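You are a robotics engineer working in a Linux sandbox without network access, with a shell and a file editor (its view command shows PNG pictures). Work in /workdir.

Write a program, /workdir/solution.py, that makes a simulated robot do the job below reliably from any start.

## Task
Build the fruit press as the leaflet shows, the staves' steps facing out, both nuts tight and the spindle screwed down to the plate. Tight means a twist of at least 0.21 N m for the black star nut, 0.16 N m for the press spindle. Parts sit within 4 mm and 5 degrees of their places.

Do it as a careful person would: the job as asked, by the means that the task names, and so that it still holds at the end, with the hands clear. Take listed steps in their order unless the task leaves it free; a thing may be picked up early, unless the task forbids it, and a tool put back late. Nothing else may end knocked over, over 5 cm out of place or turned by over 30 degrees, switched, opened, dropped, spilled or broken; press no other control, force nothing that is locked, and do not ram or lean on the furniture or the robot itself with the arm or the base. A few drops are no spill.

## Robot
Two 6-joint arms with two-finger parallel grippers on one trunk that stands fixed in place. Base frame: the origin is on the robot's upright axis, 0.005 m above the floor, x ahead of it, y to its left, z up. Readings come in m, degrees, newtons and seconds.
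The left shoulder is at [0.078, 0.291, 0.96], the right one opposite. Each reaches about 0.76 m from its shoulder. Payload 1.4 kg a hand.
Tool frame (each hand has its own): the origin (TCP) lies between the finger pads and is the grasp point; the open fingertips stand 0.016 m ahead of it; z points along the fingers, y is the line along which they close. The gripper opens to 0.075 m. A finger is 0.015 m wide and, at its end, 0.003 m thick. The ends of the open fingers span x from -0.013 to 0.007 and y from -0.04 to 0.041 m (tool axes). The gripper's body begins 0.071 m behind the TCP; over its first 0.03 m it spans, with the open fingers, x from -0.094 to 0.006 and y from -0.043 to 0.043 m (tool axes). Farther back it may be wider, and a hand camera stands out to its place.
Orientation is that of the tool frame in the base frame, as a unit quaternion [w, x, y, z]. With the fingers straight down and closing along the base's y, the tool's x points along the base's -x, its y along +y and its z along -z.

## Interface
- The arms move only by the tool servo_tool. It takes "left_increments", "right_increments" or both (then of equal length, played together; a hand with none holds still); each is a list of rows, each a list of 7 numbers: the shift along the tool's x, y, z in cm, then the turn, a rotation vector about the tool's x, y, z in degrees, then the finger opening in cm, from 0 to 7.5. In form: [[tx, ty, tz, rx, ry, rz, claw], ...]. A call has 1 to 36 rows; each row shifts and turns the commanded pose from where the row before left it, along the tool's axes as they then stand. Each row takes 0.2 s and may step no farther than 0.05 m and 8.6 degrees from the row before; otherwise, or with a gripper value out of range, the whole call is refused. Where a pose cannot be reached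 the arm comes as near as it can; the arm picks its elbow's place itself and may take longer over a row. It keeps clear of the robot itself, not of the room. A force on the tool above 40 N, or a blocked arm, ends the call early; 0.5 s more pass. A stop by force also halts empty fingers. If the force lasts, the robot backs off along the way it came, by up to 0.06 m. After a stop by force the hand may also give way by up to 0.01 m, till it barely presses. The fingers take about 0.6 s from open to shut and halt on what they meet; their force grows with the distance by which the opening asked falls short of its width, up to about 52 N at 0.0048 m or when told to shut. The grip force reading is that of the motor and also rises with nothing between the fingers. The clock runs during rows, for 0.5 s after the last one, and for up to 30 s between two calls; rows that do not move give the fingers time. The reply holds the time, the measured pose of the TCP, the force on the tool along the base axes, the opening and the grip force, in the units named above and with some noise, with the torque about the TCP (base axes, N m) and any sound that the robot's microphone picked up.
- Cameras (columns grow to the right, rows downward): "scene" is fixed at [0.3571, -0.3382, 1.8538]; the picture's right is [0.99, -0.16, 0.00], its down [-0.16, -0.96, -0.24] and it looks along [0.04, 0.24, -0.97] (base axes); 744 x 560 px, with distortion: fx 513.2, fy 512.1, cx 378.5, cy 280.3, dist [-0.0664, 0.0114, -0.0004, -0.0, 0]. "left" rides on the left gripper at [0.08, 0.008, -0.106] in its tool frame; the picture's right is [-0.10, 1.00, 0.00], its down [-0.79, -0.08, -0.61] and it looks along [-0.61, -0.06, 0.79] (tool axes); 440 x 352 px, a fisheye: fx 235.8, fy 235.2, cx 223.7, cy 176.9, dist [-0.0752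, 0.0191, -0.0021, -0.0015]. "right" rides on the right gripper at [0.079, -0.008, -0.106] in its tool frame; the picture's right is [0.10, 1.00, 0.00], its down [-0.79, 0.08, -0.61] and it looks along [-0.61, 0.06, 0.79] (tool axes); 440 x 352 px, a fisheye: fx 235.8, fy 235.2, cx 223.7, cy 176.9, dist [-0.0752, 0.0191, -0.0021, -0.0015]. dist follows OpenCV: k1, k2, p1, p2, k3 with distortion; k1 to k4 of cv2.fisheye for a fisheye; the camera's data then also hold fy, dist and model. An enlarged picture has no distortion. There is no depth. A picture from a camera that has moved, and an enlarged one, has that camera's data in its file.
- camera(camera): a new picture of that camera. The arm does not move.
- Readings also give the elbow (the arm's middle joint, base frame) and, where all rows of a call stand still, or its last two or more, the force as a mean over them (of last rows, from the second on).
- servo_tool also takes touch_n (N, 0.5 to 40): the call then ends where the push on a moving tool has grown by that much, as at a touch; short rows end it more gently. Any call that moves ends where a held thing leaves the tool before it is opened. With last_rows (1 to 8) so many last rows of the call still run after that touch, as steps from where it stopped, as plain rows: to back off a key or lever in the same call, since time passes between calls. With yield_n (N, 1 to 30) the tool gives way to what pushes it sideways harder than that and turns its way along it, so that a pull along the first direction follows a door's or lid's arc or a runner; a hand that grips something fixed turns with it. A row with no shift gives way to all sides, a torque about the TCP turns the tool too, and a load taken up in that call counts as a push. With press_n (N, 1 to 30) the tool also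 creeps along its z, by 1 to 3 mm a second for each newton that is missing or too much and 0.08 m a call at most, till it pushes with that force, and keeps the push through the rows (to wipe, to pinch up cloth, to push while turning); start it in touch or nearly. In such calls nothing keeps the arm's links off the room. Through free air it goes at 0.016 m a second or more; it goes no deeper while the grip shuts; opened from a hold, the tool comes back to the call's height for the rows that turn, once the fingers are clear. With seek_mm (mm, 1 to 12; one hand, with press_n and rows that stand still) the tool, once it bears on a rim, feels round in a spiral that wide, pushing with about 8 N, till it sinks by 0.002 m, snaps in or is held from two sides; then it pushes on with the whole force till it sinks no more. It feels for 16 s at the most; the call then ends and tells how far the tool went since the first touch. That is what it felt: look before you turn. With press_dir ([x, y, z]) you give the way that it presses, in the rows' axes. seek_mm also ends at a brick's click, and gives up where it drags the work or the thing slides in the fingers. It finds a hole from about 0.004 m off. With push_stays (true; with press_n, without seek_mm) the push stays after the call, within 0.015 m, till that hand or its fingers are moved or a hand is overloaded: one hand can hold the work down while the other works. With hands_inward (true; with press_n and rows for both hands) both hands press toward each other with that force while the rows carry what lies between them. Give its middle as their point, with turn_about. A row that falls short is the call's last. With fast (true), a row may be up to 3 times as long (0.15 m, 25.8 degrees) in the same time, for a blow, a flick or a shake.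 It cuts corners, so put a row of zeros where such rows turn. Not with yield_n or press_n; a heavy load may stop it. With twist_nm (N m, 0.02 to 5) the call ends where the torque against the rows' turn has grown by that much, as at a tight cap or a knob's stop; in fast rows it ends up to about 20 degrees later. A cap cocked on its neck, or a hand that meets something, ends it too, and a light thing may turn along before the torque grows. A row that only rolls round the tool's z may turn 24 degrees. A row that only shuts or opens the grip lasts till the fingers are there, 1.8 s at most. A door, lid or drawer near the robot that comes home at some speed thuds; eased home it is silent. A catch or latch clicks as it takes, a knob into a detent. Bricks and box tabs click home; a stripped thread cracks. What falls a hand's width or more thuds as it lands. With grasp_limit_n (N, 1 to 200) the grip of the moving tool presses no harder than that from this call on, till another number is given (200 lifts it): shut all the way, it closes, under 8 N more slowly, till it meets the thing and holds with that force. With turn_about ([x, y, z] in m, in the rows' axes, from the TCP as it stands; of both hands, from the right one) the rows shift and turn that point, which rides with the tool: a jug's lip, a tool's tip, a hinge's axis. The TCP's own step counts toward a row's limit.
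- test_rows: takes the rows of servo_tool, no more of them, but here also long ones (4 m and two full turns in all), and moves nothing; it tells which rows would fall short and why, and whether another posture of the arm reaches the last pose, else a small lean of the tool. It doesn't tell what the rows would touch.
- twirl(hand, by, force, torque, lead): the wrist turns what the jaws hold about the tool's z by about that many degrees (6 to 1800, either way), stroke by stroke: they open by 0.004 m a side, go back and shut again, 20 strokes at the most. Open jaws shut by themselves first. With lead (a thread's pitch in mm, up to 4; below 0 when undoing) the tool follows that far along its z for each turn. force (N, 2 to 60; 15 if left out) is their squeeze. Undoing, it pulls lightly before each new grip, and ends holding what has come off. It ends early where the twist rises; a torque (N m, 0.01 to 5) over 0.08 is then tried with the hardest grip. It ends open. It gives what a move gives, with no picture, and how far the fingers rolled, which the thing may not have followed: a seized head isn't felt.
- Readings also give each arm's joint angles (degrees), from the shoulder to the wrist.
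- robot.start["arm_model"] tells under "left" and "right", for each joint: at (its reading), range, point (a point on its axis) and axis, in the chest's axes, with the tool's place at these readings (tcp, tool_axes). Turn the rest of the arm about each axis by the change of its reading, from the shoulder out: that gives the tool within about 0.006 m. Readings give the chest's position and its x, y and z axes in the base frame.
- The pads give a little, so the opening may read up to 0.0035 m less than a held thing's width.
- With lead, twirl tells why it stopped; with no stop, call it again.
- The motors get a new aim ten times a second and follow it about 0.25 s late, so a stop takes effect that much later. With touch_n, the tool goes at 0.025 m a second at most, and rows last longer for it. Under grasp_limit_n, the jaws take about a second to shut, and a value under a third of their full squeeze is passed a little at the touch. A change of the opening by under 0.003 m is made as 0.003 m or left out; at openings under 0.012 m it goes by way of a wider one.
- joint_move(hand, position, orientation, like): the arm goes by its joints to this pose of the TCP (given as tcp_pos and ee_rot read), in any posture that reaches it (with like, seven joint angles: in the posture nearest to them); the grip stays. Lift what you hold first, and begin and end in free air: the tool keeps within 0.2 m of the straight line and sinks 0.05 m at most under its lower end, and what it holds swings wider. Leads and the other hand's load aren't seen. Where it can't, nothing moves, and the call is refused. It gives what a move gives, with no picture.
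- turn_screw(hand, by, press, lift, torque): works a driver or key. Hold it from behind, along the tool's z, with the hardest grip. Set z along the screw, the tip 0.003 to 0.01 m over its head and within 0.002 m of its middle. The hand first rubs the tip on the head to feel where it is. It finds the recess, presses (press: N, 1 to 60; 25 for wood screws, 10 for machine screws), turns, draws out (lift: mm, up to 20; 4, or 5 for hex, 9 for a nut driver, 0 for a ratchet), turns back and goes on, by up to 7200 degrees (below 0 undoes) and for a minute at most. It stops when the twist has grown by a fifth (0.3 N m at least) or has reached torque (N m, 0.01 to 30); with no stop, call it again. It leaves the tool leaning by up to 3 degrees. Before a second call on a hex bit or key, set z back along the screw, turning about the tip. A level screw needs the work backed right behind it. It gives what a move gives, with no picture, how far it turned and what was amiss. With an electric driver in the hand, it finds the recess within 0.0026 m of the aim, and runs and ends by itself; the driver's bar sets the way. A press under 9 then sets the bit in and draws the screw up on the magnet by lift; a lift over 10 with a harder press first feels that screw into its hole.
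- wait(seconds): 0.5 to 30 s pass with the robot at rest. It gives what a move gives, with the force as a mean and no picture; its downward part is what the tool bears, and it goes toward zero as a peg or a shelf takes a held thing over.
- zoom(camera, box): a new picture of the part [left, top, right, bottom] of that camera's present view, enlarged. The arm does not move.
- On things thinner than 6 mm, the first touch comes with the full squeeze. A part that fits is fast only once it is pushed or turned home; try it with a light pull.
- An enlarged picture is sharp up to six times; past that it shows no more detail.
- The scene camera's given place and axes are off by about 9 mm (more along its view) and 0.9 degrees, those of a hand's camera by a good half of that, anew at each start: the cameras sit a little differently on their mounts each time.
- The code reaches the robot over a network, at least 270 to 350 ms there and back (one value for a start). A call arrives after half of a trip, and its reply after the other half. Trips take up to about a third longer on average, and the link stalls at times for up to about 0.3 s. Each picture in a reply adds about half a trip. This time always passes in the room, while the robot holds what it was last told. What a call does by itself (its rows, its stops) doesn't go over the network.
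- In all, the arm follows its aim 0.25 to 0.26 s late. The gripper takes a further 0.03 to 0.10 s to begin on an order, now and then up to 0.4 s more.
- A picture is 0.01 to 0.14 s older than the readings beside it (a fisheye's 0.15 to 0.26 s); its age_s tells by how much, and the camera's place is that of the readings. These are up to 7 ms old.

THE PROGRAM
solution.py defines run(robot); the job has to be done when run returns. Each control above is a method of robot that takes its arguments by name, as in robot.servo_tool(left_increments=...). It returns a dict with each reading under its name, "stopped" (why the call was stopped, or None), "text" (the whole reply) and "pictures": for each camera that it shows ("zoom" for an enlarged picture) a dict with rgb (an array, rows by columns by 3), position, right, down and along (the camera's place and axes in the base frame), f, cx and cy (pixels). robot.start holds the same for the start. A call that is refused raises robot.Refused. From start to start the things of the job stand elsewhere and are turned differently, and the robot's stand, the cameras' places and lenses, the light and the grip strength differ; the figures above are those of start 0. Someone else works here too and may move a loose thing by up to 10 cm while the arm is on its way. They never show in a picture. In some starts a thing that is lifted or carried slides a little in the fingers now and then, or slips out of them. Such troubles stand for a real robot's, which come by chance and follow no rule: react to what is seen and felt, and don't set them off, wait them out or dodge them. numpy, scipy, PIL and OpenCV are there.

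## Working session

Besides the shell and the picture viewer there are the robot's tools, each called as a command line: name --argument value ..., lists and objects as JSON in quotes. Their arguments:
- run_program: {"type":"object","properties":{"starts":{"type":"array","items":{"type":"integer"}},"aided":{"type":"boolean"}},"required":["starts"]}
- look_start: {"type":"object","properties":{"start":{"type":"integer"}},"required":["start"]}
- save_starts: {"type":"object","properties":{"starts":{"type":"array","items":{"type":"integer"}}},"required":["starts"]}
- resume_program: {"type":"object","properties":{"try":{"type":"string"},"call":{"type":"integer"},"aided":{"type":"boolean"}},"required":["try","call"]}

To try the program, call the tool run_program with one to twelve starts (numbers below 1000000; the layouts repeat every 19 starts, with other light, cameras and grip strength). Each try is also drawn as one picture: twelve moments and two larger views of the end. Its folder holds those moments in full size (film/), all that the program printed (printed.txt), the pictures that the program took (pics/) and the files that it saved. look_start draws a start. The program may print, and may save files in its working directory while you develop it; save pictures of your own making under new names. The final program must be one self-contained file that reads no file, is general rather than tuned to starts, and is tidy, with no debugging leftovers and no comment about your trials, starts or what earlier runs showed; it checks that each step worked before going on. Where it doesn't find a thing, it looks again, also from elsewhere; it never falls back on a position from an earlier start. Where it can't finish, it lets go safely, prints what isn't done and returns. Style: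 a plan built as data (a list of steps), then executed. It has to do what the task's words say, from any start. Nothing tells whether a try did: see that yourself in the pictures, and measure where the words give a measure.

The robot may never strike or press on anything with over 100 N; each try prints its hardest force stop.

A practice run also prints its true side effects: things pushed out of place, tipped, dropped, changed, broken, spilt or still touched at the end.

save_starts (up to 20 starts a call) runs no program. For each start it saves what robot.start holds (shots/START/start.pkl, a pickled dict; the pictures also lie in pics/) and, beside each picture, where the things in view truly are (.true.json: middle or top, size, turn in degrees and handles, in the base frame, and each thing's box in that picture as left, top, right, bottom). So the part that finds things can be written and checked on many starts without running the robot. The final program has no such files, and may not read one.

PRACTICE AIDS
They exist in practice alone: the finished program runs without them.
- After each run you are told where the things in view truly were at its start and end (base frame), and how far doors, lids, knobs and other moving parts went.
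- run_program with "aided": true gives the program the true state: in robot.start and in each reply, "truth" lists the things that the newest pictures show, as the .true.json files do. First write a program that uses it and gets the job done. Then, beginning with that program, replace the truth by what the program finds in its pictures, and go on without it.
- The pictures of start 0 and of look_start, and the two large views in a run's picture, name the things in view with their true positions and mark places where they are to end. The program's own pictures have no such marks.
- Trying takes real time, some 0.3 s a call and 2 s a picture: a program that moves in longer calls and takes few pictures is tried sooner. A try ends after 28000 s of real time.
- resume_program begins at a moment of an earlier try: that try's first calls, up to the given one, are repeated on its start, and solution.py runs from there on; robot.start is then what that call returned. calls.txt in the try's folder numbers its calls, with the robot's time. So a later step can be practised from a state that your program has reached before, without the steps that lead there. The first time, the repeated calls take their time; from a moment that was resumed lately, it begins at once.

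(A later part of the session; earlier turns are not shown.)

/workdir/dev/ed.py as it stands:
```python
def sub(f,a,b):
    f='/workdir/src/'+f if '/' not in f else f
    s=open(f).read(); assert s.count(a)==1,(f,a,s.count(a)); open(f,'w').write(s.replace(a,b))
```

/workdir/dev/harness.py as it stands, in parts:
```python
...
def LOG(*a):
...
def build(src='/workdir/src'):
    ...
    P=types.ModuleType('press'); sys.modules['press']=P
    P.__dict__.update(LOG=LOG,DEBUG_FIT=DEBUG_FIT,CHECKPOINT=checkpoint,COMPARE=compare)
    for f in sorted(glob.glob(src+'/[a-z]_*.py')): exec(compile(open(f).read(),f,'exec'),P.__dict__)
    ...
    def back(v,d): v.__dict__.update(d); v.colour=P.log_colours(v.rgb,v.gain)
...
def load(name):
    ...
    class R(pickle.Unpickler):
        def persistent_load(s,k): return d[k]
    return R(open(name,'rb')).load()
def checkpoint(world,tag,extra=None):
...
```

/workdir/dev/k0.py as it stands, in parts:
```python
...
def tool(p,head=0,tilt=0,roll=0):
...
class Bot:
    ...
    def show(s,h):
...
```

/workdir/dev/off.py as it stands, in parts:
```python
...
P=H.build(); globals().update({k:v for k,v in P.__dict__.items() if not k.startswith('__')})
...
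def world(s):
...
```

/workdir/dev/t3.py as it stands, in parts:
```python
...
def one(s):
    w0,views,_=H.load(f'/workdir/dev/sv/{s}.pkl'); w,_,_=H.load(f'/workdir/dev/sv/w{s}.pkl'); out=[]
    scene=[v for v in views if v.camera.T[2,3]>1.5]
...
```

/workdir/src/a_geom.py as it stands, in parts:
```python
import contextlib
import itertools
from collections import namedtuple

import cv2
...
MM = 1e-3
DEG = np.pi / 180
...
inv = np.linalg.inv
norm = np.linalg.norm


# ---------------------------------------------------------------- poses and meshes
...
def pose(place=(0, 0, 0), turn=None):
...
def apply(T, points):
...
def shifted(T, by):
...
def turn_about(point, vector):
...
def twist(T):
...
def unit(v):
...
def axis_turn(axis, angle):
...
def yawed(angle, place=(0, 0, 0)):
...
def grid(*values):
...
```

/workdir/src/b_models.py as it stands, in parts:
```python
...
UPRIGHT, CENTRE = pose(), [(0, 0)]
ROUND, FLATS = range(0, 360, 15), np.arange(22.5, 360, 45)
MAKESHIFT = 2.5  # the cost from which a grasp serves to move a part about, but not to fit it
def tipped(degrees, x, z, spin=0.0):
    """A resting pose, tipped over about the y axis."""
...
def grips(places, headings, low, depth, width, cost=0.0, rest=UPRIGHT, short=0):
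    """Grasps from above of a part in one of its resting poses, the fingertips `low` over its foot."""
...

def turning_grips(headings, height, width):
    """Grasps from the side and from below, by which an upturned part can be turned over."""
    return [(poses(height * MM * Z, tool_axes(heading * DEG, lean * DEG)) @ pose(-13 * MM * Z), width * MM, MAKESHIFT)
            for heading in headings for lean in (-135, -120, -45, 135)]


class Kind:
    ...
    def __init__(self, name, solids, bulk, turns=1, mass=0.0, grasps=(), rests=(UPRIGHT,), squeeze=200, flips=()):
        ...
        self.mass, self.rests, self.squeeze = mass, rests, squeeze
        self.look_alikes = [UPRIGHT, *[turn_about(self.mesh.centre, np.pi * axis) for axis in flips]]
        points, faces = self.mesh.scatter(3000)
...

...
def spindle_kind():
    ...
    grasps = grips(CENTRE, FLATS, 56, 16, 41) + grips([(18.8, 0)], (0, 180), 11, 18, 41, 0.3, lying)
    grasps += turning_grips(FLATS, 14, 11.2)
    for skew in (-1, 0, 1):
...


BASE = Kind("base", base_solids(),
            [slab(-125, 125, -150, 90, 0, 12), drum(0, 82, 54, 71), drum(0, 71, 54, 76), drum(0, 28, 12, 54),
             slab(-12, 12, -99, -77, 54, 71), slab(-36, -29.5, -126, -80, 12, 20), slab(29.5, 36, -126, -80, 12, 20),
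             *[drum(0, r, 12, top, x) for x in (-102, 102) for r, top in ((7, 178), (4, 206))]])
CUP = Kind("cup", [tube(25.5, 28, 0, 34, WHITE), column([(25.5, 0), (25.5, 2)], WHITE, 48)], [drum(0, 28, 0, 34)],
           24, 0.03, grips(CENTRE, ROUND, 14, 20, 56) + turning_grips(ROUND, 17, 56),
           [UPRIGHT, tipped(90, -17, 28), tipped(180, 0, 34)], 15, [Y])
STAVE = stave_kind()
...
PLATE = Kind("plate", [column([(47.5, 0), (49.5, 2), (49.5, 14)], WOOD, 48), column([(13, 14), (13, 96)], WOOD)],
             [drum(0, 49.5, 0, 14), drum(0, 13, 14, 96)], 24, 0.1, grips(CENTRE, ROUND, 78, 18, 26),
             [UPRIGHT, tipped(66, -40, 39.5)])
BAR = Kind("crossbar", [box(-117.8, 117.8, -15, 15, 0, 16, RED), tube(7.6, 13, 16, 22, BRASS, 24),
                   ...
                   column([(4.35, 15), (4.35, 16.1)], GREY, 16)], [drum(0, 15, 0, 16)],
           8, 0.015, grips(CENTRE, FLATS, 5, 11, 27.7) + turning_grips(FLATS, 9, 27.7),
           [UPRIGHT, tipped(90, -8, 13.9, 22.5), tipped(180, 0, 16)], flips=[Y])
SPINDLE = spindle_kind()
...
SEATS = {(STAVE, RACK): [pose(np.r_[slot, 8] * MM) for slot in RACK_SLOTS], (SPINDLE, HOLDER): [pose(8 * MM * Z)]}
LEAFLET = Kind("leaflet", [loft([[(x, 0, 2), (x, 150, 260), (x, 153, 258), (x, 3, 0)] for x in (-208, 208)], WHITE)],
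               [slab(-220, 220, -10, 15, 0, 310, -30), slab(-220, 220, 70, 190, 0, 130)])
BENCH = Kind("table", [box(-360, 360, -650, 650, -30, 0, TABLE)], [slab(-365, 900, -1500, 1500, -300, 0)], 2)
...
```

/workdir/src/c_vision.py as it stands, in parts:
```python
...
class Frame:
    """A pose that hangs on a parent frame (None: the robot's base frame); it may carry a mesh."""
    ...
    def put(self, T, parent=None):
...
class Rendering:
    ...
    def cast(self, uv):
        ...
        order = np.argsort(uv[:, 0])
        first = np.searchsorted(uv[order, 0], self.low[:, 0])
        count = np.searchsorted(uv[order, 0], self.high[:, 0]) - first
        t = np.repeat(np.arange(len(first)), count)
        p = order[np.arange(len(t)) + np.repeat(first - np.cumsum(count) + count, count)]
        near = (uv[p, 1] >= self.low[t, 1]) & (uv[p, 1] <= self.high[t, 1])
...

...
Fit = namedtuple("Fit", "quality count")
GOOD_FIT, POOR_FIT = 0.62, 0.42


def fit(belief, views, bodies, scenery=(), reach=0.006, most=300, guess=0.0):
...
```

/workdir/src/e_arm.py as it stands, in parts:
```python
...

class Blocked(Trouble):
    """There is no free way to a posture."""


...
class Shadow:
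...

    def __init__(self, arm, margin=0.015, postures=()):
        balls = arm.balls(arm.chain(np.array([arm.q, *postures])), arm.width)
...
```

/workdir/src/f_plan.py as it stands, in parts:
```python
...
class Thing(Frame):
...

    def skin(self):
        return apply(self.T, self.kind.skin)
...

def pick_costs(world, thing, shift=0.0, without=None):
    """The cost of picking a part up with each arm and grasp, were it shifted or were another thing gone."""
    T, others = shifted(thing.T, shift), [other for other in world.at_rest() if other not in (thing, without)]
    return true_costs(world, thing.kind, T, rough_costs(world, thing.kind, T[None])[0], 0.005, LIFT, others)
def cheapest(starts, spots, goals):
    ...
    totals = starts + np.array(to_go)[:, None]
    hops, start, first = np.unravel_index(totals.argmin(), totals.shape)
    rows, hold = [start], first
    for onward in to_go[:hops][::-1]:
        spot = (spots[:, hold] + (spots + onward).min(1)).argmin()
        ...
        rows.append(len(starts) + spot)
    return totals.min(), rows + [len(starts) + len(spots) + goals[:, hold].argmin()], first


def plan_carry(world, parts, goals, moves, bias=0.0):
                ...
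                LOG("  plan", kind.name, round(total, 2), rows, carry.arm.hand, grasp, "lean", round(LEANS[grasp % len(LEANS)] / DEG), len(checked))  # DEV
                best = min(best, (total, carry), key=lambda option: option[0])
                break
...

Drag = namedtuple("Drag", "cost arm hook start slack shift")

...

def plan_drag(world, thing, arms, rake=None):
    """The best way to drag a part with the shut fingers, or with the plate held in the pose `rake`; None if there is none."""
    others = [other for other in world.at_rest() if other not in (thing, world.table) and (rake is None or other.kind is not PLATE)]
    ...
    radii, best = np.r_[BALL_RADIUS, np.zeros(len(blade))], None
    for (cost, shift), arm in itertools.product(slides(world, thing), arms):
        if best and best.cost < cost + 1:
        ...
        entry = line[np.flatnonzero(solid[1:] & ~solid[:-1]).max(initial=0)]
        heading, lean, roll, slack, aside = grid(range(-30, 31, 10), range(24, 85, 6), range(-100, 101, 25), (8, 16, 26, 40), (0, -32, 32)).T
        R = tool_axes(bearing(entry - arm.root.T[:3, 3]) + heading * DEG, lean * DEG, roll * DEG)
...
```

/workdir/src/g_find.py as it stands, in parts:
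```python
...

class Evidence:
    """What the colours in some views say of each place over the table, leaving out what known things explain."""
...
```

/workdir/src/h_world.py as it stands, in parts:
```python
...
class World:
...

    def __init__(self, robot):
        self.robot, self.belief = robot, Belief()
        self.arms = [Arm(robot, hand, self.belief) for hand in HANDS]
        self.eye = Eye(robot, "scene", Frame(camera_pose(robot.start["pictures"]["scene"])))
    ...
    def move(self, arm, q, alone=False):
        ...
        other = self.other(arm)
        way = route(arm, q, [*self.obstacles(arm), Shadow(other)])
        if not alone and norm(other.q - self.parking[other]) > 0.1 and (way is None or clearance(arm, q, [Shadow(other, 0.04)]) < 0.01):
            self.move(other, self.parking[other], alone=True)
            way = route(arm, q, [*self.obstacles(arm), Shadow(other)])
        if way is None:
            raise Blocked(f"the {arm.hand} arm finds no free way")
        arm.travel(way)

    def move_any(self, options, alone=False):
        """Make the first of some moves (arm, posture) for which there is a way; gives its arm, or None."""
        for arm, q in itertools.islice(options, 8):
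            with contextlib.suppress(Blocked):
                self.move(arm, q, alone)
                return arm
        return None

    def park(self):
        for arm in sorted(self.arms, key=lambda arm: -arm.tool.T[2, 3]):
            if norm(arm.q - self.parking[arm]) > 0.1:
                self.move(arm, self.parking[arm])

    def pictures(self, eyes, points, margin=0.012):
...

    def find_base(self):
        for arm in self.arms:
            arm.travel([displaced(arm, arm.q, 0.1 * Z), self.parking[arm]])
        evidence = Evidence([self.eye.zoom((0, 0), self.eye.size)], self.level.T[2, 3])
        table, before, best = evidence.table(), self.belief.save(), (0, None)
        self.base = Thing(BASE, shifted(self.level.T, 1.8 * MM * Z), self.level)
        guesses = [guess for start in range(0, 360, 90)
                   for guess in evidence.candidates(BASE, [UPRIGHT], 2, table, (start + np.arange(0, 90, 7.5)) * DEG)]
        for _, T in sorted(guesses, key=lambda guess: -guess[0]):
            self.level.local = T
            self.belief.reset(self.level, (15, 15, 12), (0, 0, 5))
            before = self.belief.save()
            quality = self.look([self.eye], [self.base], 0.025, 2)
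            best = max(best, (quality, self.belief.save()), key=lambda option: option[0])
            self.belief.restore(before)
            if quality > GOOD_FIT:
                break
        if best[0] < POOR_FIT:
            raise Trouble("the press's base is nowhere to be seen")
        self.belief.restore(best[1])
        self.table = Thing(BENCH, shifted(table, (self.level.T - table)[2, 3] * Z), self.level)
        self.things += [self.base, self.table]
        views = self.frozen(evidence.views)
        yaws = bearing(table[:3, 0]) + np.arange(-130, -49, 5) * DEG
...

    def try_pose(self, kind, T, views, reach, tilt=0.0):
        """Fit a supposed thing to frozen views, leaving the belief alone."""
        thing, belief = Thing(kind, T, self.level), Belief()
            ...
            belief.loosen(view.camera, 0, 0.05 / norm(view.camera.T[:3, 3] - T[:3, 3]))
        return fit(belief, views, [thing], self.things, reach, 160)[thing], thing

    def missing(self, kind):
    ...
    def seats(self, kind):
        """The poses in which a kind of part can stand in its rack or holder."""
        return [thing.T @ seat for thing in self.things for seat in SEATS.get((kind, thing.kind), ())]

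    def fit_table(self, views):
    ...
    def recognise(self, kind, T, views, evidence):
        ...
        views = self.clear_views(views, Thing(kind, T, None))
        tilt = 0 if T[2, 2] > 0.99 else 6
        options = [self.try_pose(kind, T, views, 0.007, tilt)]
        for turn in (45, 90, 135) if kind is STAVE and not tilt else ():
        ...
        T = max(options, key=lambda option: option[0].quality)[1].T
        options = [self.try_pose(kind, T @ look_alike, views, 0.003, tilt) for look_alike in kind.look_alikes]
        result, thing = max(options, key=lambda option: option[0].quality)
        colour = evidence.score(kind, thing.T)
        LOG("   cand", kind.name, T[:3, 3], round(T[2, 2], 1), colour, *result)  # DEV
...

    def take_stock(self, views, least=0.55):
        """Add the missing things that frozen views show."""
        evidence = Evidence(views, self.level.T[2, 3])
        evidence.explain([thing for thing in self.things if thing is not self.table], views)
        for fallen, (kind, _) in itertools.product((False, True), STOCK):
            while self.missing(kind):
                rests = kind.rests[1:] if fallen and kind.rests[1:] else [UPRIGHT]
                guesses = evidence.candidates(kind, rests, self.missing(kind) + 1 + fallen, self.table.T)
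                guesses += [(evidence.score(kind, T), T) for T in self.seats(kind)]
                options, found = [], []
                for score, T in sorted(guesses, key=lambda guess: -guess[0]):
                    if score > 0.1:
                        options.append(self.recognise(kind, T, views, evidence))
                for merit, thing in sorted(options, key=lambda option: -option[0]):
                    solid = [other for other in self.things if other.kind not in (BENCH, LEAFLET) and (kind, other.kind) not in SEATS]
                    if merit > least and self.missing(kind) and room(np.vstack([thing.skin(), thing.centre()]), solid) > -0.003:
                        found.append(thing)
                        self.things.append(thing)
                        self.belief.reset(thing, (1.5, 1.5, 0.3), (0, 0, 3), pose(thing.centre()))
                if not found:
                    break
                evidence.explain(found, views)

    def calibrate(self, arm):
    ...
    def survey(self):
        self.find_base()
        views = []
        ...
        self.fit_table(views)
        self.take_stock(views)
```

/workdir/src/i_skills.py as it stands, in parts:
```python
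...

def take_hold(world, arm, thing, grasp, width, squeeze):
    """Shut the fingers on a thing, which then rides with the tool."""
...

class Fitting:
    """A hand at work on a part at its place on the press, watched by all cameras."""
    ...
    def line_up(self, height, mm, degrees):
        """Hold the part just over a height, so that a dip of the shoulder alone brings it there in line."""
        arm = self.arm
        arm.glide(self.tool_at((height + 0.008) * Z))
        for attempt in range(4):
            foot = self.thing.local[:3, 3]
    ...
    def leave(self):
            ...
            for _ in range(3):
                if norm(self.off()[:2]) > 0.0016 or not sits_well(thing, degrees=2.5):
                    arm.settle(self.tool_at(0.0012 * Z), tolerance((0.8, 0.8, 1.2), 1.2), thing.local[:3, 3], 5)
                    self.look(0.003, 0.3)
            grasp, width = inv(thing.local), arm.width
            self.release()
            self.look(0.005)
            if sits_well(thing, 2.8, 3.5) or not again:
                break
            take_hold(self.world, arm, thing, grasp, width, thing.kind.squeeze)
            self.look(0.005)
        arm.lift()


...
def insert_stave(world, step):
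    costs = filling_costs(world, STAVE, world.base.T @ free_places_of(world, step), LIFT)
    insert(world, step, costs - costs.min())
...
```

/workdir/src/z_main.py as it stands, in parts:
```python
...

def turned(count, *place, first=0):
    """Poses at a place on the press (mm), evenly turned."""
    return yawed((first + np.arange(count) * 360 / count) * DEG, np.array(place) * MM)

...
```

```bash
cd /workdir && cat > dev/t.py <<'E'
import sys; sys.path.append('/workdir/dev')
from ed import sub
sub('b_models.py','''def turning_grips(headings, height, width):
    """Grasps from the side and from below, by which an upturned part can be turned over."""''','''def turning_grips(headings, leans, height, width):
    """Grasps at unusual leans, by which a part that has tipped over can be turned back."""''')
sub('b_models.py','for lean in (-135, -120, -45, 135)]','for lean in leans]')
sub('b_models.py','turning_grips(FLATS, 14, 11.2)','turning_grips(FLATS, (-140, -125, 125, 140), 14, 11.2)')
sub('b_models.py','''turning_grips(ROUND, 17, 56),
           [UPRIGHT, tipped(90, -17, 28), tipped(180, 0, 34)], 15, [Y])''','''turning_grips(ROUND, [-42], 17, 56),
           [UPRIGHT, tipped(90, -17, 28)], 15, [Y])''')
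sub('b_models.py','''turning_grips(FLATS, 9, 27.7),
           [UPRIGHT, tipped(90, -8, 13.9, 22.5), tipped(180, 0, 16)], flips=[Y])''','''turning_grips(FLATS, [-45], 11, 27.7),
           [UPRIGHT, tipped(90, -8, 13.9, 22.5)], flips=[Y])''')
sub('b_models.py','''24, 0.1, grips(CENTRE, ROUND, 78, 18, 26),
             [UPRIGHT''','''24, 0.1,
             grips(CENTRE, ROUND, 78, 18, 26) + grips(CENTRE, ROUND, 84, 12, 26, MAKESHIFT), [UPRIGHT''')
sub('b_models.py','''for r, top in ((7, 178), (4, 206))]])''','''for r, top in ((7, 178), (4, 206))]],
            grasps=grips([(0, -90)], (90, -90), 58, 12, 23.6))''')
sub('c_vision.py','''GOOD_FIT, POOR_FIT = 0.62, 0.42

''','''GOOD_FIT, FAIR_FIT, POOR_FIT = 0.62, 0.56, 0.42


def support(result):
    """A measure by which to compare shapes with different numbers of edges."""
    return result.count * (result.quality - POOR_FIT)

''')
sub('f_plan.py','(8, 16, 26, 40)','(8, 12, 17, 26, 40)')
sub('f_plan.py','''    for (cost, shift), arm in itertools.product(slides(world, thing), arms):''','''    for (cost, shift), arm in itertools.product(options, arms):''')
sub('f_plan.py','''def plan_drag(world, thing, arms, rake=None):
    """The best way to drag a part with the shut fingers, or with the plate held in the pose `rake`; None if there is none."""''','''def plan_drag(world, thing, options, arms, rake=None):
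    """How best to make one of a part's slides with the shut fingers, or with the plate held in the pose `rake`; or None."""''')
sub('f_plan.py','''    def skin(self):''','''    def sits_well(self, mm=4.0, degrees=5.0, thread=0.0):
        off = self.off()
        off[2] -= np.clip(off[2], 0, thread * MM)
        return norm(off[:3]) < mm * MM and norm(off[3:] * (1, 1, self.kind.turns < 8)) < degrees * DEG

    def skin(self):''')
sub('f_plan.py','''Drag = namedtuple(''','''def plan_base_shift(world, pockets):
    """A pull on the base that brings staves or pockets within reach, and the parts in its way; None if none helps."""
    base, home, everything = world.base, world.base.T, world.things

    def cost(shift):
        base.put(shifted(home, shift), world.level)
        crowd = [thing for thing in everything if shift.any() and thing.parent is world.level
                 and thing not in (base, world.table) and room(thing.skin(), [base]) < 0.004]
        world.things = [thing for thing in everything if thing not in crowd]
        total = sum(4 if len(thing.kind.grasps) else np.inf for thing in crowd)
        total += sum(min(pick_costs(world, stave, without=world.loose(STAVE)).min(), 50) for stave in world.loose(STAVE))
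        total += filling_costs(world, STAVE, base.T @ pockets, LIFT).min()
        world.things = everything
        base.put(home, world.level)
        LOG("  base shift", shift / MM, total, len(crowd))  # DEV
        return total, shift, crowd

    now = cost(0 * Z)[0]
    if now < 50:
        return None
    shifts = (apply(world.level.T, -0.044 * axis_turn(2, np.arange(-60, 61, 15) * DEG)[:, :, 1]) - home[:3, 3]) * (1, 1, 0)
    options = [cost(shift) for shift in shifts if 0.012 < norm(shift) < 0.06 and unit(shift) @ home[:3, 1] < -0.4]
    total, *pull = min(options, key=lambda option: option[0], default=[np.inf])
    return pull if total < now - 20 else None


Drag = namedtuple(''')
sub('f_plan.py','''def pick_costs(world, thing, shift=0.0, without=None):
    """The cost of picking a part up with each arm and grasp, were it shifted or were another thing gone."""
    T, others = shifted(thing.T, shift), [other for other in world.at_rest() if other not in (thing, without)]''','''def pick_costs(world, thing, shift=0.0, without=()):
    """The cost of picking a part up with each arm and grasp, were it shifted or were some other things gone."""
    T, others = shifted(thing.T, shift), [other for other in world.at_rest() if other not in (thing, *without)]''')

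# ---- world
sub('h_world.py','''    def __init__(self, robot):
        self.robot, self.belief = robot, Belief()
''','''    def __init__(self, robot, plan):
        self.robot, self.belief = robot, Belief()
        self.steps = {step.kind: step for step in plan if step.places is not None}
        self.last_seen = []
''')
sub('h_world.py','''        way = route(arm, q, [*self.obstacles(arm), Shadow(other)])
        if not alone and norm(other.q - self.parking[other]) > 0.1 and (way is None or clearance(arm, q, [Shadow(other, 0.04)]) < 0.01):
            self.move(other, self.parking[other], alone=True)
            way = route(arm, q, [*self.obstacles(arm), Shadow(other)])
        if way is None:
            raise Blocked(f"the {arm.hand} arm finds no free way")
        arm.travel(way)
''','''        way = route(arm, q, [*self.obstacles(arm), Shadow(other)])
        if not alone and (way is None or clearance(arm, q, [Shadow(other)]) < 0.015) and self.make_way(other):
            way = route(arm, q, [*self.obstacles(arm), Shadow(other)])
        if way is None:
            raise Blocked(f"the {arm.hand} arm finds no free way")
        arm.travel(way)
        if np.abs(arm.q - q).max() > 6 * DEG:
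            raise Stopped(f"the {arm.hand} arm did not get where it was sent")

    def make_way(self, arm, alone=True):
        """Park an arm; gives whether it had to move."""
        away = norm(arm.q - self.parking[arm]) > 0.1 and not arm.held
        if away:
            self.move(arm, self.parking[arm], alone)
        return away
''')
sub('h_world.py','''            if norm(arm.q - self.parking[arm]) > 0.1:
                self.move(arm, self.parking[arm])
''','''            self.make_way(arm, alone=False)
''')
sub('e_arm.py','def __init__(self, arm, margin=0.015, postures=()):','def __init__(self, arm, margin=0.035, postures=()):')
sub('h_world.py','''        table, before, best = evidence.table(), self.belief.save(), (0, None)
        self.base = Thing(BASE, shifted(self.level.T, 1.8 * MM * Z), self.level)
        guesses = [guess for start in range(0, 360, 90)
                   for guess in evidence.candidates(BASE, [UPRIGHT], 2, table, (start + np.arange(0, 90, 7.5)) * DEG)]
        for _, T in sorted(guesses, key=lambda guess: -guess[0]):
            self.level.local = T
            self.belief.reset(self.level, (15, 15, 12), (0, 0, 5))
            before = self.belief.save()
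            quality = self.look([self.eye], [self.base], 0.025, 2)
            best = max(best, (quality, self.belief.save()), key=lambda option: option[0])
            self.belief.restore(before)
            if quality > GOOD_FIT:
                break
        if best[0] < POOR_FIT:
            raise Trouble("the press's base is nowhere to be seen")
        self.belief.restore(best[1])
''','''        table = evidence.table()
        self.base = Thing(BASE, shifted(self.level.T, 1.8 * MM * Z), self.level)
        self.locate_base(evidence, table, self.level, 12)
''')
sub('h_world.py','''    def find_base(self):
''','''    def locate_base(self, evidence, table, frame, height_doubt):
        """Move a frame that carries the base till the base agrees with the scene camera's pictures."""
        best = 0, self.belief.save()
        guesses = [guess for start in range(0, 360, 90)
                   for guess in evidence.candidates(BASE, [UPRIGHT], 2, table, (start + np.arange(0, 90, 7.5)) * DEG)]
        for _, T in sorted(guesses, key=lambda guess: -guess[0]):
            frame.put(shifted(T, (frame.T - T)[2, 3] * Z), frame.parent)
            before = self.belief.reset(frame, (15, 15, height_doubt), (0, 0, 5)).save()
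            best = max(best, (self.look([self.eye], [self.base], 0.025, 2), self.belief.save()), key=first)
            self.belief.restore(before)
            if best[0] > GOOD_FIT:
                break
        self.belief.restore(best[1])
        if best[0] < POOR_FIT:
            raise Trouble("the press's base is nowhere to be seen")

    def find_furniture(self):
''')
sub('h_world.py','self.find_base()','self.find_furniture()')
sub('h_world.py','''    def try_pose(self, kind, T, views, reach, tilt=0.0):
        """Fit a supposed thing to frozen views, leaving the belief alone."""''','''    def try_pose(self, kind, T, views, reach, tilt=0.0, instead=None):
        """Fit a supposed thing, maybe instead of a known one, to frozen views, leaving the belief alone."""''')
sub('h_world.py','''fit(belief, views, [thing], self.things, reach, 160)[thing], thing
''','''fit(belief, views, [thing], [other for other in self.things if other is not instead], reach, 160)[thing], thing

    def ways_round(self, kind, T, views, tilt, instead=None):
        """Fit a supposed thing as given, and then in the ways round that look much the same."""
        others = [T @ flip for flip in kind.flips if (T @ flip)[2, 2] > -0.7]
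        return [self.try_pose(kind, turned, views, 0.004, tilt, instead) for turned in (T, *others)]

    def turned_round(self, eyes, thing):
        """Whether new pictures show a part the other way round than believed; the belief is put right."""
        if not thing.kind.flips:
            return False
        options = self.ways_round(thing.kind, thing.T, self.frozen(self.pictures(eyes, thing.skin())), 2, thing)
        result, likeliest = max(options, key=lambda option: support(option[0]))
        LOG("  ways round", [round(support(option[0])) for option in options])  # DEV
        if support(result) < 1.1 * max(support(options[0][0]), 10):
            return False
        thing.put(likeliest.T, thing.parent)
        self.belief.reset(thing, 1.5, 2, pose(thing.centre()))
        return True
''')
sub('b_models.py','self.look_alikes = [UPRIGHT, *[turn_about(self.mesh.centre, np.pi * axis) for axis in flips]]','self.flips = [turn_about(self.mesh.centre, np.pi * axis) for axis in flips]')
sub('h_world.py','''        """The poses in which a kind of part can stand in its rack or holder."""
        return [thing.T @ seat for thing in self.things for seat in SEATS.get((kind, thing.kind), ())]
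''','''        """The poses in which a kind of part can stand in its rack or holder, or sit on the press."""
        places = self.base.T @ self.steps[kind].places[::1 + kind.turns // 24 * 23] if kind in self.steps else []
        return [*[thing.T @ seat for thing in self.things for seat in SEATS.get((kind, thing.kind), ())], *places]

    def classify(self, thing):
        """Count a part as fitted if it sits at one of its places on the press, and else as loose."""
        if thing.kind in self.steps:
            step, local = self.steps[thing.kind], inv(self.base.T) @ thing.T
            thing.place = Frame(min(step.places, key=lambda T: norm(twist(inv(T) @ local) * np.repeat([1, 0.01], 3))), self.base)
            fitted = thing.sits_well(thread=step.thread)
            thing.put(thing.T, self.base if fitted else self.level)
            thing.tight = thing.tight and thing.sits_well()
''')
sub('h_world.py','''        tilt = 0 if T[2, 2] > 0.99 else 6
''','''        tilt = 0 if T[2, 2] > 0.99 and T[2, 3] < self.level.T[2, 3] + MM else 7
''')
sub('h_world.py','''        options = [self.try_pose(kind, T @ look_alike, views, 0.003, tilt) for look_alike in kind.look_alikes]
        result, thing = max(options, key=lambda option: option[0].quality)
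''','''        result, thing = max(self.ways_round(kind, T, views, tilt), key=lambda option: support(option[0]))
''')
sub('h_world.py','''    def take_stock(self, views, least=0.55):
        """Add the missing things that frozen views show."""
''','''    def take_stock(self, views, thorough=False):
        """Add the missing things that frozen views show: upright, fallen or, if thorough, lying on other things."""
''')
sub('h_world.py','''        for fallen, (kind, _) in itertools.product((False, True), STOCK):
            while self.missing(kind):
                rests = kind.rests[1:] if fallen and kind.rests[1:] else [UPRIGHT]
                guesses = evidence.candidates(kind, rests, self.missing(kind) + 1 + fallen, self.table.T)
                guesses += [(evidence.score(kind, T), T) for T in self.seats(kind)]
                options, found = [], []
                for score, T in sorted(guesses, key=lambda guess: -guess[0]):
                    if score > 0.1:
                        options.append(self.recognise(kind, T, views, evidence))
                for merit, thing in sorted(options, key=lambda option: -option[0]):
                    solid = [other for other in self.things if other.kind not in (BENCH, LEAFLET) and (kind, other.kind) not in SEATS]
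                    if merit > least and self.missing(kind) and room(np.vstack([thing.skin(), thing.centre()]), solid) > -0.003:
                        found.append(thing)
                        self.things.append(thing)
                        self.belief.reset(thing, (1.5, 1.5, 0.3), (0, 0, 3), pose(thing.centre()))
                if not found:
                    break
                evidence.explain(found, views)
''','''        for stage, (kind, _) in itertools.product(range(2 + thorough), STOCK):
            while self.missing(kind):
                sets = tumbled(kind) if stage == 2 else [kind.rests[stage:1 + 9 * stage] or kind.rests]
                guesses = [guess for rests in sets for guess in evidence.candidates(kind, rests, self.missing(kind) + 1 + stage % 2, self.table.T)]
                guesses += sorted(((evidence.score(kind, T), T) for T in self.seats(kind)), key=first)[-self.missing(kind) - 1:]
                options, found = [self.recognise(kind, T, views, evidence) for score, T in sorted(guesses, key=first)[-20:] if score > 0.1], []
                for merit, thing in sorted(options, key=first, reverse=True):
                    self.classify(thing)
                    if merit > FAIR_FIT and self.missing(kind) and self.plausible(thing):
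                        found.append(thing)
                        self.things.append(thing)
                        self.may_have_moved(thing, 1.5, 3)
                if not found:
                    break
                evidence.explain(found, views)

    def plausible(self, thing):
        """Whether a supposed thing rests on something and isn't inside anything."""
        points = np.vstack([thing.skin(), thing.centre()])
        if thing.parent is self.base:
            return room(points, self.fitted(thing.kind)) > -0.003
        solid = [other for other in self.things if other.kind not in (BENCH, LEAFLET) and (thing.kind, other.kind) not in SEATS]
        return room(points, solid) > -0.003 and room(points, self.things) < 0.005

    def may_have_moved(self, thing, mm, degrees):
        """Add doubt about where a thing stands; only one that lies askew may also have tilted."""
        askew = bool(thing.T[2, 2] < 0.9999)
        self.belief.loosen(thing, (mm, mm, 0.2 + askew), (2 * askew, 2 * askew, degrees), pose(thing.centre()))

    def search(self):
        """Look for missing parts: round where they were last seen, and then all over the table."""
        spots = apply(self.table.T, grid((-0.29, -0.06), np.linspace(-0.5, 0.5, 6), [0.02]))
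        for target in [*self.last_seen, *sorted(spots, key=norm)]:
            if not any(map(self.missing, self.steps)):
                break
            views, places = [], []
            while len(places) < 2 and (arm := self.peer(target, self.arms, 0.33, places)):
                places.append(arm.eye.frame.T[:3, 3])
                views += self.frozen(arm.eye.tiles(self.work_area(target)))
            self.park()
            self.take_stock(views + self.frozen(self.eye.tiles(self.work_area())), thorough=True)
            LOG("  searched", target, len(places), [kind.name for kind in self.steps if self.missing(kind)])  # DEV
            CHECKPOINT(self, "search", views)  # DEV
        self.last_seen = []

    def forget(self, thing):
        self.things.remove(thing)
        self.last_seen.append(np.r_[thing.centre()[:2], self.level.T[2, 3] + 0.04])

    def check(self, things):
        """Look closely at some things that stand together, and forget those that aren't there."""
        arm = self.peer(np.mean([thing.centre() for thing in things], 0), self.arms, 0.26)
        for thing in things:
            self.may_have_moved(thing, *((1, 1.5) if thing.parent is self.base else (4, 8)))
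            if self.look([self.eye, *([arm.eye] if arm else [])], [thing, self.base][:1 + (thing.parent is self.base)], 0.008, 4) > 0.5:
                self.classify(thing)
            else:
                self.forget(thing)
            LOG("  checked", thing.kind.name, thing in self.things, thing.parent is self.base, thing.place and thing.off() / np.repeat([MM, DEG], 3))  # DEV

    def review(self):
        """See whether everything still is where it is believed to be, and search for what isn't."""
        self.may_have_moved(self.base, 1, 0.5)
        if self.look([self.eye], [self.base], 0.008, 2) < FAIR_FIT:
            self.park()
            self.may_have_moved(self.base, 10, 5)
            if self.look([self.eye], [self.base], 0.025, 4) < FAIR_FIT:
                self.locate_base(Evidence([self.eye.zoom((0, 0), self.eye.size)], self.level.T[2, 3]), self.table.T, self.base, 0)
        views = self.frozen(self.eye.tiles(self.work_area()))
        for thing in [thing for thing in self.things if thing.kind in dict(STOCK)]:
            result, seen = self.try_pose(thing.kind, thing.T, views, 0.004, instead=thing)
            if result.count > 60 and (result.quality < 0.5 or norm(seen.centre() - thing.centre()) > 0.006):
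                LOG("  suspect", thing.kind.name, *result, (seen.centre() - thing.centre()) / MM)  # DEV
                self.check([thing])
        self.search()
''')
sub('g_find.py','''class Evidence:''','''def tumbled(kind):
    """Sets of poses, one for each height, in which a dropped part may lie on other things."""
    rests = [rest for rest in kind.rests if rest[2, 0] <= 0 <= rest[2, 1]]
    slopes = [0 * X] + [slope * DEG * axis for slope in (-30, -14, 14, 30) for axis in (X, Y)]
    leaning = [pose(turn=slope) @ rest for rest in rests for slope in slopes]
    return [[shifted(T, (height * MM - apply(T, kind.skin)[:, 2].min()) * Z) for T in leaning] for height in (0, 14, 27, 56, 78, 120, 157)]


class Evidence:''')
sub('a_geom.py','''norm = np.linalg.norm
''','''norm = np.linalg.norm
first = operator.itemgetter(0)
''')
sub('a_geom.py','import itertools\nfrom collections import namedtuple','import itertools\nimport operator\nfrom collections import Counter, namedtuple')
import glob
for f in glob.glob('/workdir/src/*.py'):
    s=open(f).read().replace('key=lambda option: option[0])','key=first)').replace('key=lambda option: option[0],','key=first,').replace('key=lambda guess: -guess[0]','key=first, reverse=True'); open(f,'w').write(s)
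sub('f_plan.py','''    hops, start, first = np.unravel_index(totals.argmin(), totals.shape)
    rows, hold = [start], first
''','''    hops, start, first_hold = np.unravel_index(totals.argmin(), totals.shape)
    rows, hold = [start], first_hold
''')
sub('f_plan.py','.argmin()], first\n','.argmin()], first_hold\n')
sub('c_vision.py','''        first = np.searchsorted(uv[order, 0], self.low[:, 0])
        count = np.searchsorted(uv[order, 0], self.high[:, 0]) - first
        t = np.repeat(np.arange(len(first)), count)
        p = order[np.arange(len(t)) + np.repeat(first - np.cumsum(count) + count, count)]''','''        start = np.searchsorted(uv[order, 0], self.low[:, 0])
        count = np.searchsorted(uv[order, 0], self.high[:, 0]) - start
        t = np.repeat(np.arange(len(start)), count)
        p = order[np.arange(len(t)) + np.repeat(start - np.cumsum(count) + count, count)]''')
sub('z_main.py','*place, first=0','*place, phase=0'); sub('z_main.py','(first + np','(phase + np')
E
python dev/t.py; grep -n "first" src/*.py | grep -v "key=first" | cut -c1-120
```

```text
src/a_geom.py:19:first = operator.itemgetter(0)
src/c_vision.py:181:        far_first = np.argsort(-z)
src/c_vision.py:183:        face[p[far_first]], depth[p[far_first]] = t[far_first], z[far_first]
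src/c_vision.py:353:    """Fit from several first guesses till one agrees well; the belief stays as it was if none does.
src/f_plan.py:200:    """The best way from a start to a goal by up to two spots: its cost, the rows that it uses and its
src/f_plan.py:205:    hops, start, first_hold = np.unravel_index(totals.argmin(), totals.shape)
src/f_plan.py:206:    rows, hold = [start], first_hold
src/f_plan.py:211:    return totals.min(), rows + [len(starts) + len(spots) + goals[:, hold].argmin()], first_hold
src/f_plan.py:215:    """The first carry on the best way to bring one of some like parts to one of the goals, or None.
src/h_world.py:51:        """Bring an arm to a posture, parking the other one first if it is in the way."""
src/h_world.py:70:        """Make the first of some moves (arm, posture) for which there is a way; gives its arm, or Non
src/i_skills.py:101:    """Bring a part to the first of some shifts from one of its places, held so that it can go to al
src/j_screw.py:42:    """Set the part on its thread and give it a first turn."""
src/z_main.py:18:    Step("the black hoop round the staves' feet", insert, BLACK_HOOP, 1, turned(2, 0, 0, 76, first=90),
src/z_main.py:19:    Step("the steel hoop on the staves' steps", insert, STEEL_HOOP, 1, turned(2, 0, 0, 133, first=90), 
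src/z_main.py:22:    Step("the first nut on its thread", start_thread, NUT, 1, POST_ENDS, [(11, 0.7)], thread=7.6, pitch
src/z_main.py:23:    Step("the first nut tight", tighten, NUT, 1, pitch=1.25, torque=0.21),
```

```bash
cd /workdir && sed -i 's/first=90/phase=90/' src/z_main.py && cat > dev/t.py <<'E'
import sys; sys.path.append('/workdir/dev')
from ed import sub
def between(f,a,b,new):
    f='/workdir/src/'+f; s=open(f).read(); i=s.index(a); j=s.index(b,i) if b else len(s); open(f,'w').write(s[:i]+new+s[j:])
between('i_skills.py','def take_hold','class Fitting','''def grasps_that_fit(arm, kind):
    """The grasps that the fingers' present opening allows."""
    return (kind.widths - 0.0045 < arm.width) & (arm.width < kind.widths + 0.003) & (arm.width > 0.0012)


def reach_for(world, arm, thing, number):
    """Bring the open fingers round a thing, for one of its grasps."""
    grasp, width = thing.kind.grasps[number], thing.kind.widths[number]
    if room(thing.skin(), [Shadow(world.other(arm))], enough=0.1) < 0.08:
        world.make_way(world.other(arm))
    arm.grip(roomiest_opening(world, arm, thing, thing.T @ grasp, width))
    world.move(arm, arm.solve(shifted(thing.T @ grasp, 0.04 * Z)))
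    see(world, [arm.eye, world.eye], thing)
    axes, gap = flat_axes(thing.T @ grasp), (arm.opening - width) / 2 / MM
    arm.settle(shifted(thing.T @ grasp, 0.03 * Z), tolerance((3, gap / 3, 8), 2, axes))
    arm.glide(shifted(thing.T @ grasp, 0.002 * Z))
    world.look([arm.eye], [thing], 0.004)
    arm.settle(thing.T @ grasp, tolerance((2, 1.3, 1.6), 2, axes))


def see(world, eyes, thing, mm=2, degrees=5):
    """Find a loose thing again near where it is believed to be."""
    world.may_have_moved(thing, mm, degrees)
    quality = world.look(eyes, [thing], (4 + 1.5 * mm) * MM, 1 + mm)
    if world.turned_round(eyes, thing):
        raise Mistaken(f"the {thing.kind.name} is the other way round")
    if quality < 0.5:
        world.forget(thing)
        raise Trouble(f"the {thing.kind.name} is not where it was expected")
    COMPARE(world, [thing])  # DEV


def take_hold(world, arm, thing, skew=0.7):
    """Shut the fingers on a thing, which then rides with the tool; one that stood askew turns to lie flat on the pads."""
    kind, opening = thing.kind, arm.opening
    arm.grip(0, kind.squeeze)
    offs = inv(arm.tool.T) @ thing.T @ kind.grasps
    misfit = norm(offs[:, :3, 3], axis=1) + 0.015 * norm(offs[:, :3, :3] - np.eye(3), axis=(1, 2)) + ~grasps_that_fit(arm, kind)
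    number = misfit.argmin()
    LOG("  gripped", kind.name, number, kind.widths[number] / MM, arm.width / MM, misfit[number])  # DEV
    if misfit[number] > 0.05:
        arm.grip(opening)
        raise Trouble(f"the fingers did not close properly on the {kind.name}")
    off = twist(offs[number]) * (1, 0, 1, 0, 1, 0)
    thing.parent, thing.local, arm.held = arm.tool, pose(off[:3], off[3:]) @ inv(kind.grasps[number]), thing
    world.belief.reset(thing, (1.5, 0.4, 1.5), (skew, 3, skew), arm.tool.T)


def pick_up(world, arm, thing, number):
    reach_for(world, arm, thing, number)
    take_hold(world, arm, thing, 0.7 + 2 * min(thing.kind.costs[number], 2))
    thing.place = None
    arm.lift()
    inspect(world, arm, [arm.eye, world.eye], [thing], 0.008)
    COMPARE(world, [thing])  # DEV
    LOG("  in hand", twist(thing.local @ thing.kind.grasps[number]) / np.repeat([MM, DEG], 3))  # DEV


def inspect(world, arm, eyes, bodies, reach, slide=1.0, regions=None):
    """See how the held thing sits in the fingers, allowing for ever larger slides."""
    before, best = world.belief.save(), (0, None)
    for slide, reach, tries in ((slide, reach, 2), (5, 0.016, 8), (14, 0.025, 20)):
        world.belief.loosen(arm.held, min(slide, 6) * np.array([1.5, 0.2, 1.5]), slide * np.array([0.5, 3, 0.5]), arm.tool.T)
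        best = max(best, (world.look(eyes, bodies, reach, tries, regions), world.belief.save()), key=first)
        world.belief.restore(before)
        if best[0] > FAIR_FIT:
            break
    if best[0] < POOR_FIT:
        raise Trouble(f"the {arm.held.kind.name} does not sit in the fingers")
    world.belief.restore(best[1])


def let_go(world, arm, T, parent):
    """Open the fingers, taking the held thing to be at T from now on."""
    thing = arm.held
    opening = roomiest_opening(world, arm, thing, arm.tool.T, arm.width + 0.001)
    thing.put(T, parent)
    arm.held = None
    arm.relax()
    arm.grip(opening)
    world.belief.reset(thing, 0.5, 0)


def put_down(world, arm, wish=None, shun=None):
    thing, T = arm.held, place_aside(world, arm, wish, shun)
    world.move(arm, arm.solve(holding(arm, shifted(T, 0.04 * Z))))
    with contextlib.suppress(Trouble):
        inspect(world, arm, [arm.eye, world.eye], [thing], 0.008)
    if not can_hold_at(world, arm, [T]):
        raise Trouble(f"the {thing.kind.name} has slid in the fingers")
    arm.glide(holding(arm, shifted(T, 0.01 * Z)))
    arm.settle(holding(arm, shifted(T, 0.008 * Z)), tolerance(4, (1, 1, 3)), thing.local[:3, 3])
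    arm.glide(shifted(arm.tool.T, (T[2, 3] - thing.T[2, 3] - 0.007) * Z), 0.003, learn=False)
    let_go(world, arm, shifted(T, (thing.T - T)[:3, 3] * (1, 1, 0)), world.level)
    arm.lift()
    see(world, [arm.eye, world.eye], thing)


def can_hold_at(world, arm, places):
    """Whether the hand can bring the held part to some poses, as it now sits in the fingers."""
    q = arm.solve(holding(arm, np.array(places)))
    return (np.clip(q, *JOINT_RANGE) == q).all() and clearance(arm, q, world.obstacles(arm), arm.width).min() > -0.004


def set_aside(world, thing, shun):
    """Move a loose part away from a point."""
    costs = pick_costs(world, thing)
    if costs.min() == np.inf:
        raise Trouble(f"the {thing.kind.name} is in the way")
    k, number = np.unravel_index(costs.argmin(), costs.shape)
    pick_up(world, world.arms[k], thing, number)
    put_down(world, world.arms[k], shun=shun)


def take(world, kind, goals, moves, bias):
    """Get a part in hand so that it can go to one of the goals, and make the moves there; gives the last carry."""
    for _ in range(8):
        if not world.loose(kind):
            raise Trouble(f"no {kind.name} is to be seen")
        carry = plan_carry(world, world.loose(kind), goals, moves, bias)
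        if carry is None:
            free_part(world, min(world.loose(kind), key=lambda thing: world.reach(thing.centre())))
            continue
        with contextlib.suppress(Mistaken):
            pick_up(world, carry.arm, carry.thing, carry.grasp)
            if carry.goal is not None and can_hold_at(world, carry.arm, [UPRIGHT, *moves] @ carry.to):
                return carry
            put_down(world, carry.arm, carry.to if carry.goal is None else None)
    raise Trouble(f"the {kind.name} does not come to hand")


def fetch(world, kind, places, shifts, bias=0.0):
    """Bring a part to the first of some shifts from one of its places, held so that it can go to all of them."""
    bias = np.reshape(bias, (-1, 1)) + np.tile(np.where(kind.costs < MAKESHIFT, 0, np.inf), 2)
    carry = take(world, kind, world.base.T @ places, [pose(world.base.T[:3, :3] @ shift) for shift in shifts], bias)
    carry.thing.place = Frame(places[carry.goal], world.base)
    fitting = Fitting(world, carry.arm, carry.thing)
    fitting.come(fitting.tool_at(shifts[0]))
    if world.turned_round(fitting.eyes, carry.thing):
        raise Mistaken(f"the {kind.name} is held the wrong way round")
    return fitting


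''')
sub('i_skills.py','''        arm = self.arm
        arm.glide(self.tool_at((height + 0.008) * Z))
''','''        arm, place = self.arm, self.thing.place.T
        if not can_hold_at(self.world, arm, [place, shifted(place, (height + 0.008) * Z)]):
            raise Trouble(f"the {self.thing.kind.name} has slid in the fingers")
        if norm(self.off()[:2]) > 0.012 or norm(self.off()[3:]) > 6 * DEG:
            arm.glide(self.tool_at(max(self.off()[2], height + 0.02) * Z))
        arm.glide(self.tool_at((height + 0.008) * Z))
''')
sub('i_skills.py','not sits_well(thing, degrees=2.5)','not thing.sits_well(3.5, 2.5)')
sub('i_skills.py','''            grasp, width = inv(thing.local), arm.width
''','')
sub('i_skills.py','''            if sits_well(thing, 2.8, 3.5) or not again:
                break
            take_hold(self.world, arm, thing, grasp, width, thing.kind.squeeze)
            self.look(0.005)
        arm.lift()
''','''            if thing.sits_well(2.8, 3.5) or not again:
                break
            take_hold(self.world, arm, thing)
            self.look(0.005)
        arm.lift()
        if not thing.sits_well():
            raise Trouble(f"the {thing.kind.name} does not sit well")
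''')
sub('i_skills.py','''    costs = filling_costs(world, STAVE''','''    pull = plan_base_shift(world, free_places_of(world, step))
    if pull:
        pull_base(world, *pull)
    costs = filling_costs(world, STAVE''')
sub('e_arm.py','''class Blocked(Trouble):''','''class Mistaken(Trouble):
    """A part is another way round than was planned for."""


class Blocked(Trouble):''')
sub('h_world.py','''        self.things.remove(thing)
        self.last_seen.append(''','''        if thing is not self.base:
            self.things.remove(thing)
            self.last_seen.append(''')
open('/workdir/src/k_reach.py','w').write('''

# ---------------------------------------------------------------- parts that the hands can't get at

RAKE_GRASPS = [4, 8, len(PLATE.grasps) // 2 + 4, len(PLATE.grasps) // 2 + 8]


def pull_base(world, shift, crowd):
    """Clear the way, pinch the spout and pull the base a little, with no more force than it takes."""
    base = world.base
    for thing in crowd:
        set_aside(world, thing, base.centre() + shift)
    others = [thing for thing in world.things if thing is not base and thing.kind is not CUP]
    costs = true_costs(world, BASE, base.T, rough_costs(world, BASE, base.T[None])[0], 0.005, [*LIFT, pose(shift)], others)
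    if costs.min() == np.inf:
        return
    k, number = np.unravel_index((costs - np.tile(LEANS, 2)).argmin(), costs.shape)
    arm = world.arms[k]
    reach_for(world, arm, base, number)
    opening, goal = arm.opening, shifted(arm.tool.T, shift)
    arm.grip(0)
    for force in range(2, 25, 3):
        rest = (goal - arm.tool.T)[:3, 3] @ unit(shift)
        LOG("  pull", force, rest / MM, arm.width / MM, arm.miss(goal, (0, 0, 0)) / np.repeat([MM, DEG], 3))  # DEV
        if rest < 0.004 or not grasps_that_fit(arm, BASE).any():
            break
        path = arm.toward(np.array([shifted(goal, -back * unit(shift)) for back in np.linspace(rest, 0.001, 12)]))
        arm.follow(path, False, np.array([arm.strain(force * unit(shift), (0, 0, 0), q) for q in path]))
    base.put(shifted(base.T, (shift + (arm.tool.T - goal)[:3, 3]) * (1, 1, 0)), world.level)
    arm.relax()
    arm.grip(opening)
    arm.lift()
    see(world, [arm.eye, world.eye], base, 6, 5)


def drag(world, thing, plan):
    """Lower the shut fingers or the held plate behind a part, and draw it over the table."""
    arm, before = plan.arm, thing.centre()
    arm.grip(0)
    world.move(arm, arm.solve(shifted(plan.start, 0.04 * Z)))
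    see(world, [arm.eye, world.eye], thing)
    start = shifted(plan.start, thing.centre() - before)
    arm.settle(shifted(start, 0.025 * Z), tolerance((1.5, 1.5, 4), 5), plan.hook, 5)
    arm.glide(start, 0.004)
    arm.settle(start, tolerance((4, 4, 1.5), 6), plan.hook, 3)
    end = shifted(start, plan.slack + plan.shift)
    arm.glide(shifted(end, -0.005 * Z), 0.003, learn=False)
    thing.put(shifted(thing.T, plan.shift), world.level)
    arm.glide(shifted(end, -0.8 * plan.slack), 0.003, learn=False)
    arm.lift()
    see(world, [arm.eye, world.eye], thing, 9, 15)


def drag_near(world, thing, arms, limit):
    """Drag a part, while there is a way that costs less than `limit`; gives whether it can then be picked up."""
    for _ in range(4):
        plan = plan_drag(world, thing, slides(world, thing), arms, arms[0].held and arms[0].held.local)
        if plan is None or plan.cost > limit:
            return False
        drag(world, thing, plan)
        if pick_costs(world, thing).min() < np.inf:
            return True
    return False


def rake_near(world, thing):
    """Draw a far part near with the plate, held by its stem; gives whether there was a way to try."""
    options = slides(world, thing)
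    for number in RAKE_GRASPS:
        hold = inv(PLATE.grasps[number])
        plan = plan_drag(world, thing, options, world.arms, hold)
        if plan:
            bias = np.full((2, len(PLATE.grasps)), np.inf)
            bias[world.arms.index(plan.arm), number + len(LEANS) * np.arange(len(ROUND))] = 0
            take(world, PLATE, shifted(plan.start, 0.04 * Z) @ hold @ yawed(np.array(ROUND) * DEG), [], bias.ravel())
            drag_near(world, thing, [plan.arm], np.inf)
            put_down(world, plan.arm, shun=thing.centre())
            return True
    return False


def free_part(world, thing):
    """Move what is in the way of taking a part, or else drag the part nearer."""
    if pick_costs(world, thing).min() == np.inf:
        for other in world.things:
            if (other is not thing and other.kind in world.steps and other.parent is world.level
                    and pick_costs(world, thing, without=[other]).min() < 5 and pick_costs(world, other).min() < np.inf):
                return set_aside(world, other, thing.centre())
    before = thing.centre()
    if drag_near(world, thing, world.arms, 6) or (thing.kind is not PLATE and world.loose(PLATE) and rake_near(world, thing)):
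        return None
    drag_near(world, thing, world.arms, np.inf)
    if norm(thing.centre() - before) < 0.01:
        raise Trouble(f"no hand can bring the {thing.kind.name} to its place")
''')
open('/workdir/src/z_main.py','a').write('''

def undone(world):
    return [step for step in PLAN if sum(thing.tight or not step.torque for thing in world.fitted(step.kind)) < step.count]


def free_hands(world):
    """Put down what the hands still hold, or leave it where it is half in its place, and get the fingers clear."""
    for arm in world.arms:
        if thing := arm.held:
            arm.grip(0, thing.kind.squeeze)
            if not grasps_that_fit(arm, thing.kind).any() and arm.width < 0.0025:
                world.forget(thing)
                thing.put(thing.T, world.level)
                arm.held = None
            elif thing.place and thing.sits_well(thread=world.steps[thing.kind].thread):
                let_go(world, arm, thing.T, world.base)
            else:
                with contextlib.suppress(Trouble):
                    inspect(world, arm, [arm.eye, world.eye], [thing], 0.008)
                put_down(world, arm)
        if clearance(arm, arm.q, world.things) < 0.012:
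            arm.grip(max(arm.opening, arm.width + 0.006 * (arm.width > arm.opening + 0.002)))
            arm.travel([displaced(arm, arm.q, height * Z) for height in (0.015, 0.04)])


def audit(world):
    """Look closely at all that is fitted."""
    for kind in world.steps:
        for thing in world.fitted(kind) if kind is NUT else ():
            world.check([thing])
        if kind not in (NUT, STAVE):
            world.check(world.fitted(kind))
    world.park()
    world.review()


def run(robot):
    world, setbacks, shaken = World(robot, PLAN), Counter(), False
    while True:
        what = "".join(step.what for step in undone(world)[:1]) or "the last check"
        try:
            if not world.surveyed:
                world.survey()
            if shaken:
                free_hands(world)
                for thing in world.things:
                    world.classify(thing)
                world.park()
            world.review()
            CHECKPOINT(world, f"step{len(PLAN) - len(undone(world))}")  # DEV
            shaken = False
            if steps := undone(world):
                steps[0].skill(world, steps[0])
                continue
            audit(world)
            if not undone(world):
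                return print("The press is built.")
            raise Trouble("not everything sits well")
        except (Trouble, robot.Refused) as trouble:
            print(f"Setback with {what}: {trouble}")
            LOG("TROUBLE", what, trouble, TRACE())  # DEV
            shaken = True
            setbacks[what] += 1
            if setbacks[what] > 7:
                break
    for tidy_up in (free_hands, World.park):
        with contextlib.suppress(Trouble, robot.Refused):
            tidy_up(world)
    print("Not done:", "; ".join(step.what for step in undone(world)) or what)
''')
sub('h_world.py','        self.last_seen = []\n        self.arms','        self.last_seen, self.surveyed = [], False\n        self.arms')
sub('h_world.py','''        self.take_stock(views)
''','''        self.take_stock(views)
        self.surveyed = True
''')
sub('h_world.py','''        self.things += [self.base, self.table]
''','''        self.things[1:] = [self.base, self.table]
''')
sub('/workdir/dev/harness.py','COMPARE=compare)','COMPARE=compare,TRACE=lambda:[f"{f.name}:{f.lineno}" for f in traceback.extract_tb(sys.exc_info()[2])])')
sub('/workdir/dev/harness.py','''    return R(open(name,'rb')).load()''','''    out=R(open(name,'rb')).load(); w=out[0]
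    w.steps={s.kind:s for s in P.PLAN if s.places is not None}; w.__dict__.setdefault('last_seen',[]); w.__dict__.setdefault('surveyed',True)
    return out''')
E
python dev/t.py && cat >> dev/ed.py <<'E'
def between(f,a,b,new):
    f='/workdir/src/'+f; s=open(f).read(); i=s.index(a); j=s.index(b,i) if b else len(s); open(f,'w').write(s[:i]+new+s[j:])
E
python dev/det.py 2>&1 | cut -c1-150 | awk '{print $0}' | sort -n | tr '\n' ';'
```

```text
0 25 20.3 missing [] off [];1 26 21.6 missing [] off [];2 26 21.4 missing [] off [];3 29 23.0 missing [] off [('steel hoop', [-3.0, 1.0, 0.0], -6)];4 25 20.7 missing [] off [];5 29 22.3 missing [] off [('nut', [1.0, 1.0, 0.0], 11)];6 28 21.5 missing [] off [];7 29 31.2 missing [] off [('nut', [-1.0, 0.0, 0.0], -16)];8 29 21.6 missing [] off [];9 27 22.1 missing [] off [];10 26 20.4 missing [] off [('steel hoop', [-6.0, 1.0, 0.0], 1)];11 26 19.7 missing [] off [];12 29 21.6 missing [] off [('nut', [-3.0, 0.0, 0.0], 12)];13 26 19.8 missing [] off [('steel hoop', [-1.0, 0.0, 0.0], 6)];14 26 20.4 missing [] off [];15 28 23.6 missing [('crossbar', 1)] off [];16 26 20.0 missing [] off [];17 26 20.7 missing [] off [];18 25 20.0 missing [] off [('nut', [0.0, -1.0, 0.0], -7)];
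```

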